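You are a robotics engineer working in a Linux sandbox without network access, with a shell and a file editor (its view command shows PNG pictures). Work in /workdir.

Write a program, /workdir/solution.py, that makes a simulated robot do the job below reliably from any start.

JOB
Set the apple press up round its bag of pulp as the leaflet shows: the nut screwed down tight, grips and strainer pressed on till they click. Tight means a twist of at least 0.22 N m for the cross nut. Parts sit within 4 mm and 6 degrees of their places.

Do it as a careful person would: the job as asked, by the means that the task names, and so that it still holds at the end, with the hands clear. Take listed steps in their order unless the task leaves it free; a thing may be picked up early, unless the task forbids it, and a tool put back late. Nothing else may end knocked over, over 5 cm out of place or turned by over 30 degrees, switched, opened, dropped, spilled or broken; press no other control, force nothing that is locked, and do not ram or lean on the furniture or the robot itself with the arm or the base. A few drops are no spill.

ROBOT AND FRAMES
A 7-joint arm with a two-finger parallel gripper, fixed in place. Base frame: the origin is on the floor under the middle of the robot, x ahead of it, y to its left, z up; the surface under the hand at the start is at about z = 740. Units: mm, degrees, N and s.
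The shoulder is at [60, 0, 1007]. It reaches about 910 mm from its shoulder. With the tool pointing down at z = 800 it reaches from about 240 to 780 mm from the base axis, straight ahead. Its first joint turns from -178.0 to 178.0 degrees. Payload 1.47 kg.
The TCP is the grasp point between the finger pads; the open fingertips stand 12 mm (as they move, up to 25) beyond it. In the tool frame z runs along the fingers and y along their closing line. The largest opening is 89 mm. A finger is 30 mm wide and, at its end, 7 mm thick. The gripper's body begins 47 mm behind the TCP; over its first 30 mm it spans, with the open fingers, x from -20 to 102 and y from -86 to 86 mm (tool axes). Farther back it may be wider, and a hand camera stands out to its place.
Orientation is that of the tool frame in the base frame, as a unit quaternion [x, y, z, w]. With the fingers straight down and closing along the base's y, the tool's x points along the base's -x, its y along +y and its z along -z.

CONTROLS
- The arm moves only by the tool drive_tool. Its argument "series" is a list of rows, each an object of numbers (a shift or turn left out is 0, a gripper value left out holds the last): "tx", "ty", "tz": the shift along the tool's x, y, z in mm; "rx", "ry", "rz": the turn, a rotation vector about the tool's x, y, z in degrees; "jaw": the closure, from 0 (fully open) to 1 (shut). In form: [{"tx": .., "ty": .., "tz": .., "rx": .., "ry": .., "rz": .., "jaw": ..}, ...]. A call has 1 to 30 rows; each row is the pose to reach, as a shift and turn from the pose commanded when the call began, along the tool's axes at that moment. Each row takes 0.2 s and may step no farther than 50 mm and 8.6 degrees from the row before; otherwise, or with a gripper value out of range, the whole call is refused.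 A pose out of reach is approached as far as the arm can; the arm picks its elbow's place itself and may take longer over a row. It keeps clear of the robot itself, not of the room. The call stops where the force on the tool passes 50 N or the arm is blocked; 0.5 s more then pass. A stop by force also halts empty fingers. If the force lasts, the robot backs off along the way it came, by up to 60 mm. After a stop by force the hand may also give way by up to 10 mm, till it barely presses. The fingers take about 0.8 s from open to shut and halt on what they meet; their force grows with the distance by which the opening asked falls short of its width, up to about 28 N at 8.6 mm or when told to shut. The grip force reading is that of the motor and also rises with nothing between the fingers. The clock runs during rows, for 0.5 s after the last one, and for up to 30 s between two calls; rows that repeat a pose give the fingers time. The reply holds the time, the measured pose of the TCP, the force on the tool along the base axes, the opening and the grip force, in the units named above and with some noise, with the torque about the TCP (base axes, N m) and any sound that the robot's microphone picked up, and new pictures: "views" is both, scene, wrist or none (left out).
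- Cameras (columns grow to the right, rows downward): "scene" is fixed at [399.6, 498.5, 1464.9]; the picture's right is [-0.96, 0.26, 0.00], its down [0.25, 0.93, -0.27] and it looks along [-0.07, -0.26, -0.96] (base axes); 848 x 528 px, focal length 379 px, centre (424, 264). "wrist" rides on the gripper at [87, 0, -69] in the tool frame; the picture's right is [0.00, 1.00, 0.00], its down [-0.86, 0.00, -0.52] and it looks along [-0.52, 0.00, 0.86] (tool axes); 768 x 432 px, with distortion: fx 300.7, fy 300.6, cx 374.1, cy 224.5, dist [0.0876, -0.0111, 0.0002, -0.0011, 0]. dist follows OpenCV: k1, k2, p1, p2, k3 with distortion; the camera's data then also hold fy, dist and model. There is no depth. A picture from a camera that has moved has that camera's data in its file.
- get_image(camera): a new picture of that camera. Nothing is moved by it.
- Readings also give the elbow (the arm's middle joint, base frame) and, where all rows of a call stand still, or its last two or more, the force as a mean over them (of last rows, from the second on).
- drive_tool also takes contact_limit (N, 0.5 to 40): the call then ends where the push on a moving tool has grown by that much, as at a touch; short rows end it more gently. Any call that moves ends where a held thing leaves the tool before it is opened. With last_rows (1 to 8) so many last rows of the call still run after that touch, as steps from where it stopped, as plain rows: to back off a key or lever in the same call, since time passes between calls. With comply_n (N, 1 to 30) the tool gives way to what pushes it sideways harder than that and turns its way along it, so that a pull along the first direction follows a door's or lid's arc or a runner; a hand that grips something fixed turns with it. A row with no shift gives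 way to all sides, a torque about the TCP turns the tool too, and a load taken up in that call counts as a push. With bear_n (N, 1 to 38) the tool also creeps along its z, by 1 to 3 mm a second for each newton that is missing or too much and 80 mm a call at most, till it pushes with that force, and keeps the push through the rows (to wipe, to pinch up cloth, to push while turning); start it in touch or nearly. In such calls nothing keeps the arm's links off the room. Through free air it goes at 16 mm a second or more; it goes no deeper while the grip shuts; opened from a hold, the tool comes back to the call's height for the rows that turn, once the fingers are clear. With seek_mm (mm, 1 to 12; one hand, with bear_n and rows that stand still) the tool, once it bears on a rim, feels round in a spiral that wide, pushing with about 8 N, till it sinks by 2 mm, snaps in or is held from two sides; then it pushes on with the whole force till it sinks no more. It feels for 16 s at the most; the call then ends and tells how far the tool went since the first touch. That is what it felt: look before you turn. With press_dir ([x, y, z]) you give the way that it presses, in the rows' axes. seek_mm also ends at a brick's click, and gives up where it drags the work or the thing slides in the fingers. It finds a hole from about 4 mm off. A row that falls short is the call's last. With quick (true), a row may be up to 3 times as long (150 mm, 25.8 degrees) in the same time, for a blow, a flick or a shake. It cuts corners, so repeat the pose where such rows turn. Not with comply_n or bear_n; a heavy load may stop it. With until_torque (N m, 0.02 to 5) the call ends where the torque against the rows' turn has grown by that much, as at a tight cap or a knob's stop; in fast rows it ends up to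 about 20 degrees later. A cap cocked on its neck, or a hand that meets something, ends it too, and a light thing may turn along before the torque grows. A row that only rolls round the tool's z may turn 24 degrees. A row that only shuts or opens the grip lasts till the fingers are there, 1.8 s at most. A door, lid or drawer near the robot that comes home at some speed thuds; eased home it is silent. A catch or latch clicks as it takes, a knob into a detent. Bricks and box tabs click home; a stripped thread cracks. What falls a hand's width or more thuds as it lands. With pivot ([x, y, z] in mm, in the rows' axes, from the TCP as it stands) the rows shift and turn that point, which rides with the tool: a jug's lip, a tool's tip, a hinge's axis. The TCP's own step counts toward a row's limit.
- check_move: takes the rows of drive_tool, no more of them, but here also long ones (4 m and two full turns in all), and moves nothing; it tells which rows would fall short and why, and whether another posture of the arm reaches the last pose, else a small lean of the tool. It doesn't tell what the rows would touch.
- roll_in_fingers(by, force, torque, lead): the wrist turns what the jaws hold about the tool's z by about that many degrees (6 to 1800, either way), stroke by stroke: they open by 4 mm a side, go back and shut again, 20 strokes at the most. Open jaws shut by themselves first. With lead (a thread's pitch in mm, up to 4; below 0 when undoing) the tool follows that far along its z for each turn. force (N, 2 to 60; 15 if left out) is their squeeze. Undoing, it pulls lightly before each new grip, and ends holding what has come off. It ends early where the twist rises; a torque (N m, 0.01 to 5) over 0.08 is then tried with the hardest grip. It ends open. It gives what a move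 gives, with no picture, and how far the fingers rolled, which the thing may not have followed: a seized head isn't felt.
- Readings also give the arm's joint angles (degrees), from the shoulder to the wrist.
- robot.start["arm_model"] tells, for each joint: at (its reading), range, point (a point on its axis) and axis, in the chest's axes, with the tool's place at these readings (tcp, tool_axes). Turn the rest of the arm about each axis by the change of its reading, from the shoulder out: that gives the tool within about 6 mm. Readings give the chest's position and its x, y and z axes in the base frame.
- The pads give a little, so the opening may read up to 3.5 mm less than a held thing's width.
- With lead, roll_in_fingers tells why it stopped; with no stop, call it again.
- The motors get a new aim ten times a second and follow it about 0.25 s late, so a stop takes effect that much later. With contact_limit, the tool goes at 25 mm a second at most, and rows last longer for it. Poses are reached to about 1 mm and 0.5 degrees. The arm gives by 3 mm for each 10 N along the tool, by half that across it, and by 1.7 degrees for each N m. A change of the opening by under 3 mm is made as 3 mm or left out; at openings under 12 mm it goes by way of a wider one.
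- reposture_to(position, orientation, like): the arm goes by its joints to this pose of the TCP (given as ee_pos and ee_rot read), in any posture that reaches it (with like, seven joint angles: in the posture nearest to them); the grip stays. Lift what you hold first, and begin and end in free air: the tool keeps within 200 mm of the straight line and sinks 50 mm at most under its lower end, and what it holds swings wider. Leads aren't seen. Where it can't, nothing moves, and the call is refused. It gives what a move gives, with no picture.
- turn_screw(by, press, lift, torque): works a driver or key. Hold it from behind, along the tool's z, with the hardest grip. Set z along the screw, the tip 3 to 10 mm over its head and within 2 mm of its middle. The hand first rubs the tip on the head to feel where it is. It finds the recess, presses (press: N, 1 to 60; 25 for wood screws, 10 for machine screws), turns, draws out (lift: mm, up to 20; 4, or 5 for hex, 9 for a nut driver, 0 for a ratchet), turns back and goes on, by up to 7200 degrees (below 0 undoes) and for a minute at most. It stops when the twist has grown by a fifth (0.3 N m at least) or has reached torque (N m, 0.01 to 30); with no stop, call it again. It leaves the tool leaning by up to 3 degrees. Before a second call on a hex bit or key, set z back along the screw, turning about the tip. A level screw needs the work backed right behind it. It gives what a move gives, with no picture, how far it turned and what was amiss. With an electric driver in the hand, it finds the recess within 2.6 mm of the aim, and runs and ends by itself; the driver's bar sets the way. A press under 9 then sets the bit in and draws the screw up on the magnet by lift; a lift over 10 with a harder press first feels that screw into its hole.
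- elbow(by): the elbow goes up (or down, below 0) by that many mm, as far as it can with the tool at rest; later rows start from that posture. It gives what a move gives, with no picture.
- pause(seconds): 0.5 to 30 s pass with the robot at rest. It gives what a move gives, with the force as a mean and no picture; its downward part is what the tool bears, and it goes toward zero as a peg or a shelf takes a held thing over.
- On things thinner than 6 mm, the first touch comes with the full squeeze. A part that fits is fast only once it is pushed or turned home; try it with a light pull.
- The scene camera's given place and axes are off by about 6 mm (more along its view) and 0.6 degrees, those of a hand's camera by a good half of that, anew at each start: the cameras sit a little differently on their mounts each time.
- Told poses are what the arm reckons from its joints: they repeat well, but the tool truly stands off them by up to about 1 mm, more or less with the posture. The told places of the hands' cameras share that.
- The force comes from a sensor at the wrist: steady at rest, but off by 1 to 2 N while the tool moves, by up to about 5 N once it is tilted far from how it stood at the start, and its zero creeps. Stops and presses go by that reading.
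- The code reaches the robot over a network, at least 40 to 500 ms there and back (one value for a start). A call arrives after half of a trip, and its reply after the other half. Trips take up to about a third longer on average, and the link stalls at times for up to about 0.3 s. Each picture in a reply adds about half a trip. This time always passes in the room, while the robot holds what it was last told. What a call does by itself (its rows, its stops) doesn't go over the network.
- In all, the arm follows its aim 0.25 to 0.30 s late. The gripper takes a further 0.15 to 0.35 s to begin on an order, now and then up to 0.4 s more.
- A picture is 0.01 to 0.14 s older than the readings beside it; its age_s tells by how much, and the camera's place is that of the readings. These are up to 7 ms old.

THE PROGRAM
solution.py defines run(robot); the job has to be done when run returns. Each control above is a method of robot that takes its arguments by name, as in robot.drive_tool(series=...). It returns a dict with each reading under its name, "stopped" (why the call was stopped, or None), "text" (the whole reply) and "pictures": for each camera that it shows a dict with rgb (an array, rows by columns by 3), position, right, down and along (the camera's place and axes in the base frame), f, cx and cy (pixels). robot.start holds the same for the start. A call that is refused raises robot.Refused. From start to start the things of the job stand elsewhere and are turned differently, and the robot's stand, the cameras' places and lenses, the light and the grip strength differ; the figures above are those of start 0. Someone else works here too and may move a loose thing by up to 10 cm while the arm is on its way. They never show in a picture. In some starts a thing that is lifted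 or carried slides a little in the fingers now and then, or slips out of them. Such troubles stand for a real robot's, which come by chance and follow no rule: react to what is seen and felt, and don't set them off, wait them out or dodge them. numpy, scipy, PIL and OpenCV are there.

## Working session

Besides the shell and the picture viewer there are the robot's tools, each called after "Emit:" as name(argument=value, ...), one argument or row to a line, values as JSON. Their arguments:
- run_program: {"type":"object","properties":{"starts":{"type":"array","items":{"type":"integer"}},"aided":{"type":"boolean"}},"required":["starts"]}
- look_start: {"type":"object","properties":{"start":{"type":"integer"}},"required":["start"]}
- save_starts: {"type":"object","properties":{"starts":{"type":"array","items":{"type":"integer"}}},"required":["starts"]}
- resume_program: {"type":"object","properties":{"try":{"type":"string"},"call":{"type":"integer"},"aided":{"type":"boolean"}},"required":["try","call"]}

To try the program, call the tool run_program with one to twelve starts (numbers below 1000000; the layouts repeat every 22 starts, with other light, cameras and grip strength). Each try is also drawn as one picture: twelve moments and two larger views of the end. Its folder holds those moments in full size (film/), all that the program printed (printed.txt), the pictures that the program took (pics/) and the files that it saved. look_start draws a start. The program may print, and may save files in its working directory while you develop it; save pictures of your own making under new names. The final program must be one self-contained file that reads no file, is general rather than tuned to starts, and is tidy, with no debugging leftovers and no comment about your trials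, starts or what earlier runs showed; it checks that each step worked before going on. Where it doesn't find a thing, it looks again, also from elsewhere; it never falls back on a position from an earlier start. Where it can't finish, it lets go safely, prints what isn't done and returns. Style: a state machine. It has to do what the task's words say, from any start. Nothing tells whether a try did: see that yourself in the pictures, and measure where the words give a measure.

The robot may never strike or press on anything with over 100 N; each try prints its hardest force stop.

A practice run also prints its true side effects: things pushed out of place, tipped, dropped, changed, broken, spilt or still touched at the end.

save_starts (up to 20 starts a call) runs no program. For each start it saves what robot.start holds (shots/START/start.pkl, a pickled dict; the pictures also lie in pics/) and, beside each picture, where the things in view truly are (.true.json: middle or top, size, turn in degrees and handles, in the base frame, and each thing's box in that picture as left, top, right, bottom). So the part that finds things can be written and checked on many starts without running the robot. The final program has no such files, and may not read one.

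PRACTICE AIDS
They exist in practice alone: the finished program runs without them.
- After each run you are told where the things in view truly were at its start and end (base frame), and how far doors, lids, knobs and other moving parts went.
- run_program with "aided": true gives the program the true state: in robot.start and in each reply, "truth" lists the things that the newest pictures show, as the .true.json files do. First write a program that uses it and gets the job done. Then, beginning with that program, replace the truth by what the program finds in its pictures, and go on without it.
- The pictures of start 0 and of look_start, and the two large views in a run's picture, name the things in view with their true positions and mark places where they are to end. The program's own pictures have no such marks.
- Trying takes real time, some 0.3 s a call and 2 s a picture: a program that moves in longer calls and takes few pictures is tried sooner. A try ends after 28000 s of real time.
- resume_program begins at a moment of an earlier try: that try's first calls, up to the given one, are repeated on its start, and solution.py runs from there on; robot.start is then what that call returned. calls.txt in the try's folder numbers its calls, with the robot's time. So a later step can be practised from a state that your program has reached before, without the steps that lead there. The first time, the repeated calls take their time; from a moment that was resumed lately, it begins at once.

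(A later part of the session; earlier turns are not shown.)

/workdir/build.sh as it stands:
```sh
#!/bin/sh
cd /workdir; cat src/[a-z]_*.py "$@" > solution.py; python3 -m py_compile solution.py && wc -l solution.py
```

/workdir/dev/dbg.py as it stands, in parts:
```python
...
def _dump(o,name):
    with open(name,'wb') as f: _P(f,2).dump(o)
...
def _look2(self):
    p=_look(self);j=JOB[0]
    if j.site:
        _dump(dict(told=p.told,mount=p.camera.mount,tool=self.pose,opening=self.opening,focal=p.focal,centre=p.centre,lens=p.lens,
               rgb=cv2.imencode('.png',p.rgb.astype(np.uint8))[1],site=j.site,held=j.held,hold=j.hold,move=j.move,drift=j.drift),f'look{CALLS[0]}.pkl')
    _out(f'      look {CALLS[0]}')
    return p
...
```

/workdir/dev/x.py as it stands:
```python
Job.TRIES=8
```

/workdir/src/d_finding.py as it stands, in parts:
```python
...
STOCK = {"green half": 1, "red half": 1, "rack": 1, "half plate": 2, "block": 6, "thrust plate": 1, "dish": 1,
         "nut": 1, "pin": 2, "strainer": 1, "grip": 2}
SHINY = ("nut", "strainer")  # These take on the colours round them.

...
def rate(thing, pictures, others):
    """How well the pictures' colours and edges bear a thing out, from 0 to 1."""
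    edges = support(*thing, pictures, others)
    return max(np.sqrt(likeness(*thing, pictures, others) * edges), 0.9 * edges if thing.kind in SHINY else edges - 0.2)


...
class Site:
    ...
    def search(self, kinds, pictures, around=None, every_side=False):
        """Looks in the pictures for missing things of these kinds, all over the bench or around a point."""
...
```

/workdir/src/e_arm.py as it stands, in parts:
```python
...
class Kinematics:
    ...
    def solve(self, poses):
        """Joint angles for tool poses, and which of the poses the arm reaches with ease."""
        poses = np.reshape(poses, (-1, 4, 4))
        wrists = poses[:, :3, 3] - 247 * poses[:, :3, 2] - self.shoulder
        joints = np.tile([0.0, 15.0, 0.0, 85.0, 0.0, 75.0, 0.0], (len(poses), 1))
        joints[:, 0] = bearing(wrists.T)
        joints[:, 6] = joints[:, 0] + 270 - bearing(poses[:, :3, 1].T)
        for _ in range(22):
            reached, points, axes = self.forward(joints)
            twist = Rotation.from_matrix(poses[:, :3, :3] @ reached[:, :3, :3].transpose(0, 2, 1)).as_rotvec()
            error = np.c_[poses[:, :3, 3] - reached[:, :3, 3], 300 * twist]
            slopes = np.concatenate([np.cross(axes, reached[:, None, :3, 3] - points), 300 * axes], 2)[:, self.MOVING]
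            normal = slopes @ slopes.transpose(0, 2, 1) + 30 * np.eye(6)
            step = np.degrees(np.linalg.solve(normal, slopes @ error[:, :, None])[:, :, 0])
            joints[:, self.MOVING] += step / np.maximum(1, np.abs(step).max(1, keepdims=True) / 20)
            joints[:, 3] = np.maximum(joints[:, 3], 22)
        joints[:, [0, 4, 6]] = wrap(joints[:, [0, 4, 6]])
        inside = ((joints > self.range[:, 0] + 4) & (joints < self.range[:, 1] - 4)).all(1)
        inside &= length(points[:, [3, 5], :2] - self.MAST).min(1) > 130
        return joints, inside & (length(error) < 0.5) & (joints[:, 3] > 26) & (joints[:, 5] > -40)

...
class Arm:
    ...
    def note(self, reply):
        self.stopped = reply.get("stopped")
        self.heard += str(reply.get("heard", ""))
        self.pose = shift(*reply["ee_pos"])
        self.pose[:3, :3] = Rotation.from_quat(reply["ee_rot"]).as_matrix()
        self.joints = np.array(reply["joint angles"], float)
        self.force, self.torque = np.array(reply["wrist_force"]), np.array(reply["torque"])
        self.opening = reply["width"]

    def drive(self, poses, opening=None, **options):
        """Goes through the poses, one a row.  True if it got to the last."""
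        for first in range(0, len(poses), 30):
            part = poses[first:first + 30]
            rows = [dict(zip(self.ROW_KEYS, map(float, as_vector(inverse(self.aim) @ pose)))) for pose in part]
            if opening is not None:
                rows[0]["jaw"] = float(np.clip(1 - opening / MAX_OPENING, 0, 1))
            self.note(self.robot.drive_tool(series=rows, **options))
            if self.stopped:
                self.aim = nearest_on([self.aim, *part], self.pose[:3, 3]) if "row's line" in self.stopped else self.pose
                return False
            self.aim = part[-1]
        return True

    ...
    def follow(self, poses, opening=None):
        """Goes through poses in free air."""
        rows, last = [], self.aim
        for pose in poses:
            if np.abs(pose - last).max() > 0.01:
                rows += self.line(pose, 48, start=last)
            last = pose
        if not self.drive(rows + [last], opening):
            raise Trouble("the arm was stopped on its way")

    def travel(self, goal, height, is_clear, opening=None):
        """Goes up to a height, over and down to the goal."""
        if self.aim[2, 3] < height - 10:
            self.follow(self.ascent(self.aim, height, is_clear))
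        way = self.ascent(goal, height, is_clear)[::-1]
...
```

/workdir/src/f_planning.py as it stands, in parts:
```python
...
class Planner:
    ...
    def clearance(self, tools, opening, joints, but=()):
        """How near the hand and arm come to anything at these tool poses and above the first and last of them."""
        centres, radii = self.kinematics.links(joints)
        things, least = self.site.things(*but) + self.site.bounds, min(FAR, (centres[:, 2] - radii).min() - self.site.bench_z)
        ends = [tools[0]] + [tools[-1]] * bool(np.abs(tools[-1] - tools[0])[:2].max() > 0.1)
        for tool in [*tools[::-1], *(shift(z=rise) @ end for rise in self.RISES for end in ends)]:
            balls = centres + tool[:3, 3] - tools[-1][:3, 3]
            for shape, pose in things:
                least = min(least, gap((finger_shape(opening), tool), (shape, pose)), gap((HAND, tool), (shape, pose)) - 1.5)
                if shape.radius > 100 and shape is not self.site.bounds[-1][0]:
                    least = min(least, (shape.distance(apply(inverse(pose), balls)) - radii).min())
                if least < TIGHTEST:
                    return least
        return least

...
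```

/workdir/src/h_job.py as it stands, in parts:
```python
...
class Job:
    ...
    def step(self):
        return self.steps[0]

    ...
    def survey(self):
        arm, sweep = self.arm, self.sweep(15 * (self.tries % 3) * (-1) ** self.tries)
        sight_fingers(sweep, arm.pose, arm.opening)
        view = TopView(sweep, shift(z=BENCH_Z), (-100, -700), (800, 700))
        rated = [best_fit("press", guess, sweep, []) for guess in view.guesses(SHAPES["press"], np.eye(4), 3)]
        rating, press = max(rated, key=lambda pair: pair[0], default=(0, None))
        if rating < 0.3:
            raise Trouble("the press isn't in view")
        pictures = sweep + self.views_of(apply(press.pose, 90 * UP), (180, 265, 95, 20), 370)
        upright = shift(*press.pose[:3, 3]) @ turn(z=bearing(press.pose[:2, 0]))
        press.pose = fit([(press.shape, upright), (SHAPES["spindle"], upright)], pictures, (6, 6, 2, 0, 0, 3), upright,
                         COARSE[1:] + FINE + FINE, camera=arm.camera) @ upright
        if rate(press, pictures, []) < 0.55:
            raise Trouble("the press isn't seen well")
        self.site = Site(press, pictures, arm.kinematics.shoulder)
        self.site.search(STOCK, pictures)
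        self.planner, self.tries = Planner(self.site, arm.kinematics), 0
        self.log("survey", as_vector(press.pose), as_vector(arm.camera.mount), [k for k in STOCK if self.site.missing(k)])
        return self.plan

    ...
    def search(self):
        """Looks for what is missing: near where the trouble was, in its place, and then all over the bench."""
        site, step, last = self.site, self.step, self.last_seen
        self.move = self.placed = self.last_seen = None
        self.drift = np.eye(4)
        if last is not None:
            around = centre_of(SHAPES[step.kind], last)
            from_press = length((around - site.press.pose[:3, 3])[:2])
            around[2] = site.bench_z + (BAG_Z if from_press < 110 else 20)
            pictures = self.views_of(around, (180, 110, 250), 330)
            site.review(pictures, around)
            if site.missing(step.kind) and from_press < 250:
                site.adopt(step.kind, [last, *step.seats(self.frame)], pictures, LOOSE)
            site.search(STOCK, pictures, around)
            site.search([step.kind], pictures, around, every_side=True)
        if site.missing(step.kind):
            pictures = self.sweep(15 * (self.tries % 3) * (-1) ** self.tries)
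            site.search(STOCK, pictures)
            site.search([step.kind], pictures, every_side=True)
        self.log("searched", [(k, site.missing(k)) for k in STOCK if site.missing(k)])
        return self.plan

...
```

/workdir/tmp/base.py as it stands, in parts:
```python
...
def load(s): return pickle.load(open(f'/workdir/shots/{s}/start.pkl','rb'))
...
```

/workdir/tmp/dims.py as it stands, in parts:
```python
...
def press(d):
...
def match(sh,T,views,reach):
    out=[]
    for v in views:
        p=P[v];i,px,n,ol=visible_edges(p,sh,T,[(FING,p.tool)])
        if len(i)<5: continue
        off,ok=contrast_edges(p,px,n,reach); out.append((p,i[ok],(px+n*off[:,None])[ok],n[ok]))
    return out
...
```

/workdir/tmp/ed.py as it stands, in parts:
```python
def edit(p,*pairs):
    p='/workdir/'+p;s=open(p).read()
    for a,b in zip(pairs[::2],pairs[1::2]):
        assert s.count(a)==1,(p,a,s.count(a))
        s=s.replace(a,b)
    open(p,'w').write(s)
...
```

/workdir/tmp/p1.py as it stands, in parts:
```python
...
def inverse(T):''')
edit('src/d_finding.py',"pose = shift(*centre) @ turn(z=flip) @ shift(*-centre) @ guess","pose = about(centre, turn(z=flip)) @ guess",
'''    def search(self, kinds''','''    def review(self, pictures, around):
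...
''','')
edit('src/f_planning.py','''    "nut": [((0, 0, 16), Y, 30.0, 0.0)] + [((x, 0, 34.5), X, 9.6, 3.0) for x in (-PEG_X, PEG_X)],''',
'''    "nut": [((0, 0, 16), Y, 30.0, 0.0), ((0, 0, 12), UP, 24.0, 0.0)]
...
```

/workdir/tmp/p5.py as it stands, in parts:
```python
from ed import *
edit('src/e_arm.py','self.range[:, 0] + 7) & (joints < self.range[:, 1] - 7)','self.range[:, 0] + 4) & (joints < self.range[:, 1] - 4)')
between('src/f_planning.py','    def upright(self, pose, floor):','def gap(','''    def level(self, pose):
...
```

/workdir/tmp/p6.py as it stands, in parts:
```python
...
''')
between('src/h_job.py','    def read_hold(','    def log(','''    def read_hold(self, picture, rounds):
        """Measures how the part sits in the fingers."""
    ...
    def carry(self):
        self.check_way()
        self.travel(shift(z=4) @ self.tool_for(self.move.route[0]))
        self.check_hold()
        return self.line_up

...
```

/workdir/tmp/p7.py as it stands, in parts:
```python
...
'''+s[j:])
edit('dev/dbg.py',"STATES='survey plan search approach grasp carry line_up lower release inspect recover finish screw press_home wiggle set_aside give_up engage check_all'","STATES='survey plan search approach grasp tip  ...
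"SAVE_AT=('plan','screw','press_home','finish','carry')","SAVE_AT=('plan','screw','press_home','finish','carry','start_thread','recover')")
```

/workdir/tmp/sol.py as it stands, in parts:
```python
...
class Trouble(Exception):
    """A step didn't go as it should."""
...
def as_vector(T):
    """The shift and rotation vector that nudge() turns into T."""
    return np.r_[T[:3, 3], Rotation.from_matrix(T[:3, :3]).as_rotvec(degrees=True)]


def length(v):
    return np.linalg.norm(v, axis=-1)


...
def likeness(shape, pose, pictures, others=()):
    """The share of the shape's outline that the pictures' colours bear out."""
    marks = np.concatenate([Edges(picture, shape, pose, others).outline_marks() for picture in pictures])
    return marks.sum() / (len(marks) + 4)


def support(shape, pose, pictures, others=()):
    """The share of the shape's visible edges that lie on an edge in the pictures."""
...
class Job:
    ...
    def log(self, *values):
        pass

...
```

View /workdir/tmp/a.png

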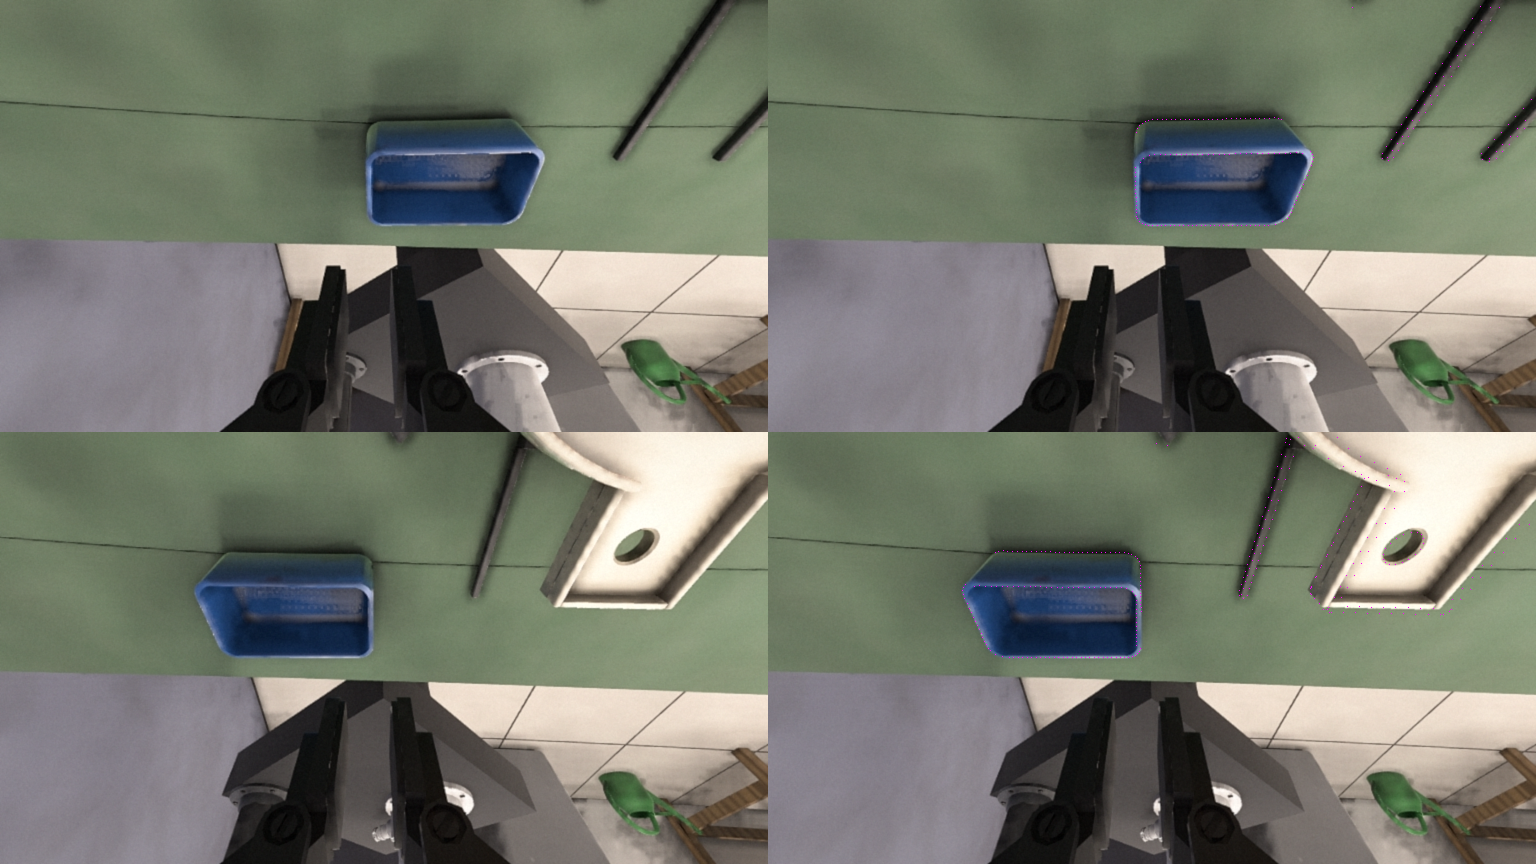

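```bash
cd /workdir; cat > tmp/rt.py <<'E'
import glob,re,sys,collections,numpy as np
R=collections.defaultdict(list)
for f in sorted(sum((glob.glob(f'/workdir/runs/{a}*/log.txt') for a in sys.argv[1:]),[])):
    kind=None
    for l in open(f):
        m=re.match(r'   plan (.*?) (fit it|shift it|tip it|let it)',l)
        if m: kind=m.group(1)
        m=re.match(r'   (placed|seen|hold) (\S+)',l)
        if m: R[m.group(1),kind].append(float(m.group(2)))
for k in sorted(R): print(k,len(R[k]),np.sort(R[k])[:4],np.percentile(R[k],[10,50,90]).round(2))
E
python3 tmp/rt.py 026; grep -h -B0 "left the tool" runs/*/log.txt | sort | uniq -c; cat tmp/ed.py; cat tmp/tp.py
```

```text
('hold', 'block') 154 [0.22 0.23 0.23 0.24] [0.66 0.8  0.88]
('hold', 'dish') 25 [0.52 0.73 0.74 0.75] [0.74 0.82 0.85]
('hold', 'green half') 37 [0.54 0.55 0.55 0.56] [0.56 0.62 0.67]
('hold', 'grip') 59 [0.65 0.71 0.73 0.75] [0.77 0.84 0.87]
('hold', 'half plate') 48 [0.68 0.7  0.71 0.72] [0.72 0.79 0.86]
('hold', 'nut') 41 [0.62 0.62 0.63 0.63] [0.63 0.68 0.72]
('hold', 'pin') 50 [0.58 0.64 0.66 0.67] [0.69 0.78 0.85]
('hold', 'red half') 36 [0.56 0.58 0.58 0.58] [0.58 0.61 0.65]
('hold', 'strainer') 28 [0.53 0.54 0.58 0.63] [0.62 0.68 0.74]
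('hold', 'thrust plate') 23 [0.78 0.79 0.79 0.8 ] [0.79 0.83 0.86]
('placed', 'block') 69 [0.75 0.77 0.77 0.77] [0.8  0.87 0.93]
('placed', 'dish') 11 [0.77 0.82 0.83 0.83] [0.82 0.86 0.89]
('placed', 'green half') 12 [0.61 0.63 0.63 0.65] [0.63 0.66 0.72]
('placed', 'grip') 44 [0.75 0.78 0.79 0.83] [0.84 0.88 0.92]
('placed', 'half plate') 24 [0.75 0.8  0.81 0.81] [0.81 0.86 0.89]
('placed', 'nut') 24 [0.63 0.64 0.65 0.67] [0.66 0.72 0.77]
('placed', 'pin') 24 [0.74 0.75 0.76 0.76] [0.76 0.8  0.85]
('placed', 'red half') 12 [0.63 0.64 0.64 0.65] [0.64 0.66 0.7 ]
('placed', 'strainer') 22 [0.71 0.74 0.75 0.75] [0.75 0.8  0.84]
('placed', 'thrust plate') 11 [0.73 0.74 0.76 0.77] [0.74 0.78 0.81]
('seen', 'block') 75 [0.55 0.56 0.64 0.68] [0.73 0.82 0.88]
('seen', 'dish') 12 [0.37 0.59 0.65 0.65] [0.6  0.68 0.82]
('seen', 'green half') 15 [0.55 0.63 0.63 0.65] [0.63 0.68 0.72]
('seen', 'grip') 29 [0.85 0.86 0.87 0.87] [0.87 0.89 0.91]
('seen', 'half plate') 25 [0.73 0.76 0.77 0.78] [0.77 0.82 0.85]
('seen', 'nut') 30 [0.5  0.57 0.58 0.59] [0.59 0.66 0.72]
('seen', 'pin') 25 [0.56 0.57 0.61 0.62] [0.61 0.68 0.75]
('seen', 'red half') 12 [0.62 0.64 0.66 0.66] [0.64 0.68 0.72]
('seen', 'strainer') 11 [0.58 0.64 0.64 0.65] [0.64 0.66 0.69]
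('seen', 'thrust plate') 11 [0.69 0.84 0.85 0.85] [0.84 0.86 0.91]
      1       STOP drive_tool: stopped in row 11: the held thing left the tool; the commanded pose is now the measured one
      1       STOP drive_tool: stopped in row 4: the held thing left the tool; the commanded pose is now the measured one
      1       STOP drive_tool: stopped in row 5: the held thing left the tool; the commanded pose is now the measured one
      1       STOP drive_tool: stopped in row 6: the held thing left the tool; the commanded pose is now the measured one
      1       STOP drive_tool: stopped in row 7: the held thing left the tool; the commanded pose is now the measured one
      6       STOP drive_tool: stopped in row 8: the held thing left the tool; the commanded pose is now the measured one
      5       STOP reposture_to: the held thing left the tool; the commanded pose is now the measured one
     15 --
def edit(p,*pairs):
    p='/workdir/'+p;s=open(p).read()
    for a,b in zip(pairs[::2],pairs[1::2]):
        assert s.count(a)==1,(p,a,s.count(a))
        s=s.replace(a,b)
    open(p,'w').write(s)
def between(p,a,b,new):
    p='/workdir/'+p;s=open(p).read();i=s.index(a);j=s.index(b,i+1) if b else len(s)
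    open(p,'w').write(s[:i]+new+s[j:])
from base import *
rng=np.random.default_rng(0)
for s in map(int,sys.argv[3:]):
    site,K=true_site(s);pl=Planner(site,K);out=f'== {s} '
    while site.missing('grip'):
        t=Thing('grip',site.press.pose@shift(rng.uniform(-270,100),rng.uniform(-500,560))@turn(z=rng.uniform(0,360))@RESTS['grip'][0])
        if length((t.centre-K.shoulder)[:2])<830 and all(gap(t,o)>15 for o in site.things()) and length((t.centre-site.press.centre)[:2])>190: site.loose.append(t)
    if site.missing('nut'): site.loose.append(Thing('nut',site.press.pose@shift(-200,300)))
    for i,st in enumerate(LEAFLET[:int(sys.argv[2])]):
        if 'NONE' in out: break
        t0=time.time();frame=st.frame(site.assembly)
        if i<int(sys.argv[1]):
            p=[p for p in site.loose if p.kind==st.kind][0];p.pose=frame@st.place;p.seat=st.place;site.loose.remove(p);site.fitted.append(p);continue
        out+='|'+st.kind[:2]
        for hop in range(4):
            parts=[p for p in site.loose if p.kind==st.kind]
            m=pl.next_move(parts,st.routes(frame),[])
            if m is None:
                out+=' NONE'+str([(apply(inverse(site.press.pose),p.centre)[:2].round().tolist(),round(length((p.centre-K.shoulder)[:2])),round(wrap(bearing(p.pose[:3,2 if p.kind=='grip' else 0])-bearing(p.centre-K.shoulder)))) for p in parts]);break
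            a,b=m.part.pose@m.tool,m.route[-1]@m.tool;qa,qb=K.solve([a,b])[0]
            f=lambda T:np.copysign(np.degrees(np.arccos(min(1,-T[2,2]))),T[2,0])
            out+=f' {m.purpose[0]}{m.cost:.0f}'+(f'({f(a):.0f},{f(b):.0f})' if abs(f(a))>25 and i<13 else '')
            tl=length(as_vector(inverse(m.pick)@m.tool)[3:])
            if tl>1: out+=f'<TILT{tl:.0f} r{length((m.part.centre-K.shoulder)[:2]):.0f}>'
            m.part.pose=m.route[-1]
            if m.purpose==FIT:
                m.part.pose=m.part.pose@shift(z=-st.proud)
                m.part.seat=st.seat_of(m.part,frame);site.loose.remove(m.part);site.fitted.append(m.part);break
        if time.time()-t0>15: out+=f' t{time.time()-t0:.0f}'
    print(out,flush=True)
```

```bash
cd /workdir/tmp; cat > e1.py <<'E'
from ed import *
edit('src/f_planning.py',
"""                if shape.radius > 100 and shape is not self.site.bounds[-1][0]:
""","""                if shape is not self.site.bounds[-1][0]:
""")
edit('src/e_arm.py',
"length(points[:, [3, 5], :2] - self.MAST).min(1) > 130","length(np.linspace(points[:, 3, :2], points[:, 5, :2], 7) - self.MAST).min(0) > 120",
"""        self.stopped = reply.get("stopped")
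""","""        self.stopped = reply.get("stopped") or next((key for key in reply if key.startswith("out of reach")), None)
""",
"""            if self.stopped:
                raise Trouble("the arm was stopped on its way")
""","""            self.check_way()
""",
"""        if not self.drive(rows + [last], opening):
            raise Trouble("the arm was stopped on its way")
""","""        self.drive(rows + [last], opening)
        self.check_way()

    def check_way(self):
        if self.stopped:
            raise Trouble("it left the fingers" if "left the tool" in self.stopped else "the arm was stopped on its way")
""")
edit('src/d_finding.py','SHINY = ("nut", "strainer")','SHINY = ("nut", "strainer", "dish")')
edit('src/h_job.py',
"""        if rate(press, pictures, []) < 0.55:
""","""        self.log("press rating", rate(press, pictures, []), support(*press, pictures, []), likeness(*press, pictures, []), as_vector(press.pose), as_vector(arm.camera.mount))
        if rate(press, pictures, []) < 0.55:
""",
"""            site.search(STOCK, pictures, around)
            site.search([step.kind], pictures, around, every_side=True)
""","""            site.search(STOCK, pictures, around, every_side=True)
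""",
"""            site.search(STOCK, pictures)
            site.search([step.kind], pictures, every_side=True)
""","""            site.search(STOCK, pictures, every_side=True)
""")
edit('dev/dbg.py',"    if j.site:\n        _dump(dict(told","    if 1:\n        _dump(dict(told")
E
python3 e1.py; cd ..; grep -n "out of reach" runs/026_start67/log.txt | head -2; ./build.sh dev/dbg.py dev/x.py; cd tmp; time OMP_NUM_THREADS=1 python3 tp.py 0 20 1 5 | cut -c1-600
```

```text
31:      drive_tool.out of reach, approached as far as the arm can: row 10 (row 10: the arm would meet the robot's body; short by 10.0 mm and 1.0 degrees)
33:      drive_tool.out of reach, approached as far as the arm can: row 3 (row 3: the arm would meet the robot's body; short by 33.0 mm and 0.0 degrees)
2164 solution.py
== 1 |gr f2|re f1|pi f1|pi f1|ha f3(30,30)|ha f3|bl f3|bl f3|bl f4|bl f4|bl f3|bl f3|th f1|nu t4 f1|gr f0|gr f0|di f3|st f2
== 5 |gr f2|re f1|pi f1|pi f1|ha f3(30,30)|ha f3|bl f3|bl f3|bl f4|bl f5(40,40)|bl f3|bl f4|th f1|nu s1 t3 f0|gr f0|gr f1|di f4|st f2
real	1m28.032s
user	1m27.159s
sys	0m0.745s
```

```bash
cd /workdir/tmp; python3 - <<'E'
from base import *
d=load(1);print(list(d));print(d['text'][:600])
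from ed import *
edit('src/e_arm.py','''reply.get("stopped") or next((key for key in reply if key.startswith("out of reach")), None)''','''reply.get("stopped") or ("out of reach" if "out of reach" in reply.get("text", "") else None)''')
E
cd ..; ./build.sh dev/dbg.py dev/x.py
```

```text
['stopped', 'text', 'clock', 'ee_pos', 'ee_rot', 'wrist_force', 'torque', 'width', 'grasp_force', 'joint angles', 'elbow', 'chest position', 'chest axes', 'pictures', 'arm_model']
clock: 0.0
ee_pos: [391.3, 10.5, 1119.9]
ee_rot: [0.002, 1.0, 0.002, 0.0]
wrist_force: [0.0, 0.0, 0.0]
torque: [0.0, 0.0, 0.0]
width: 88.9
grasp_force: 0.0
joint angles: [69.9, -44.3, -41.6, 115.7, -27.8, 99.1, -147.1]
elbow: [31.9, -178.0, 1244.0]
chest position: [0.1, 0.1, 1007.2]
chest axes: [[1.0, -0.0002, 0.0], [0.0002, 1.0, 0.0], [0.0, 0.0, 1.0]]
2164 solution.py
```

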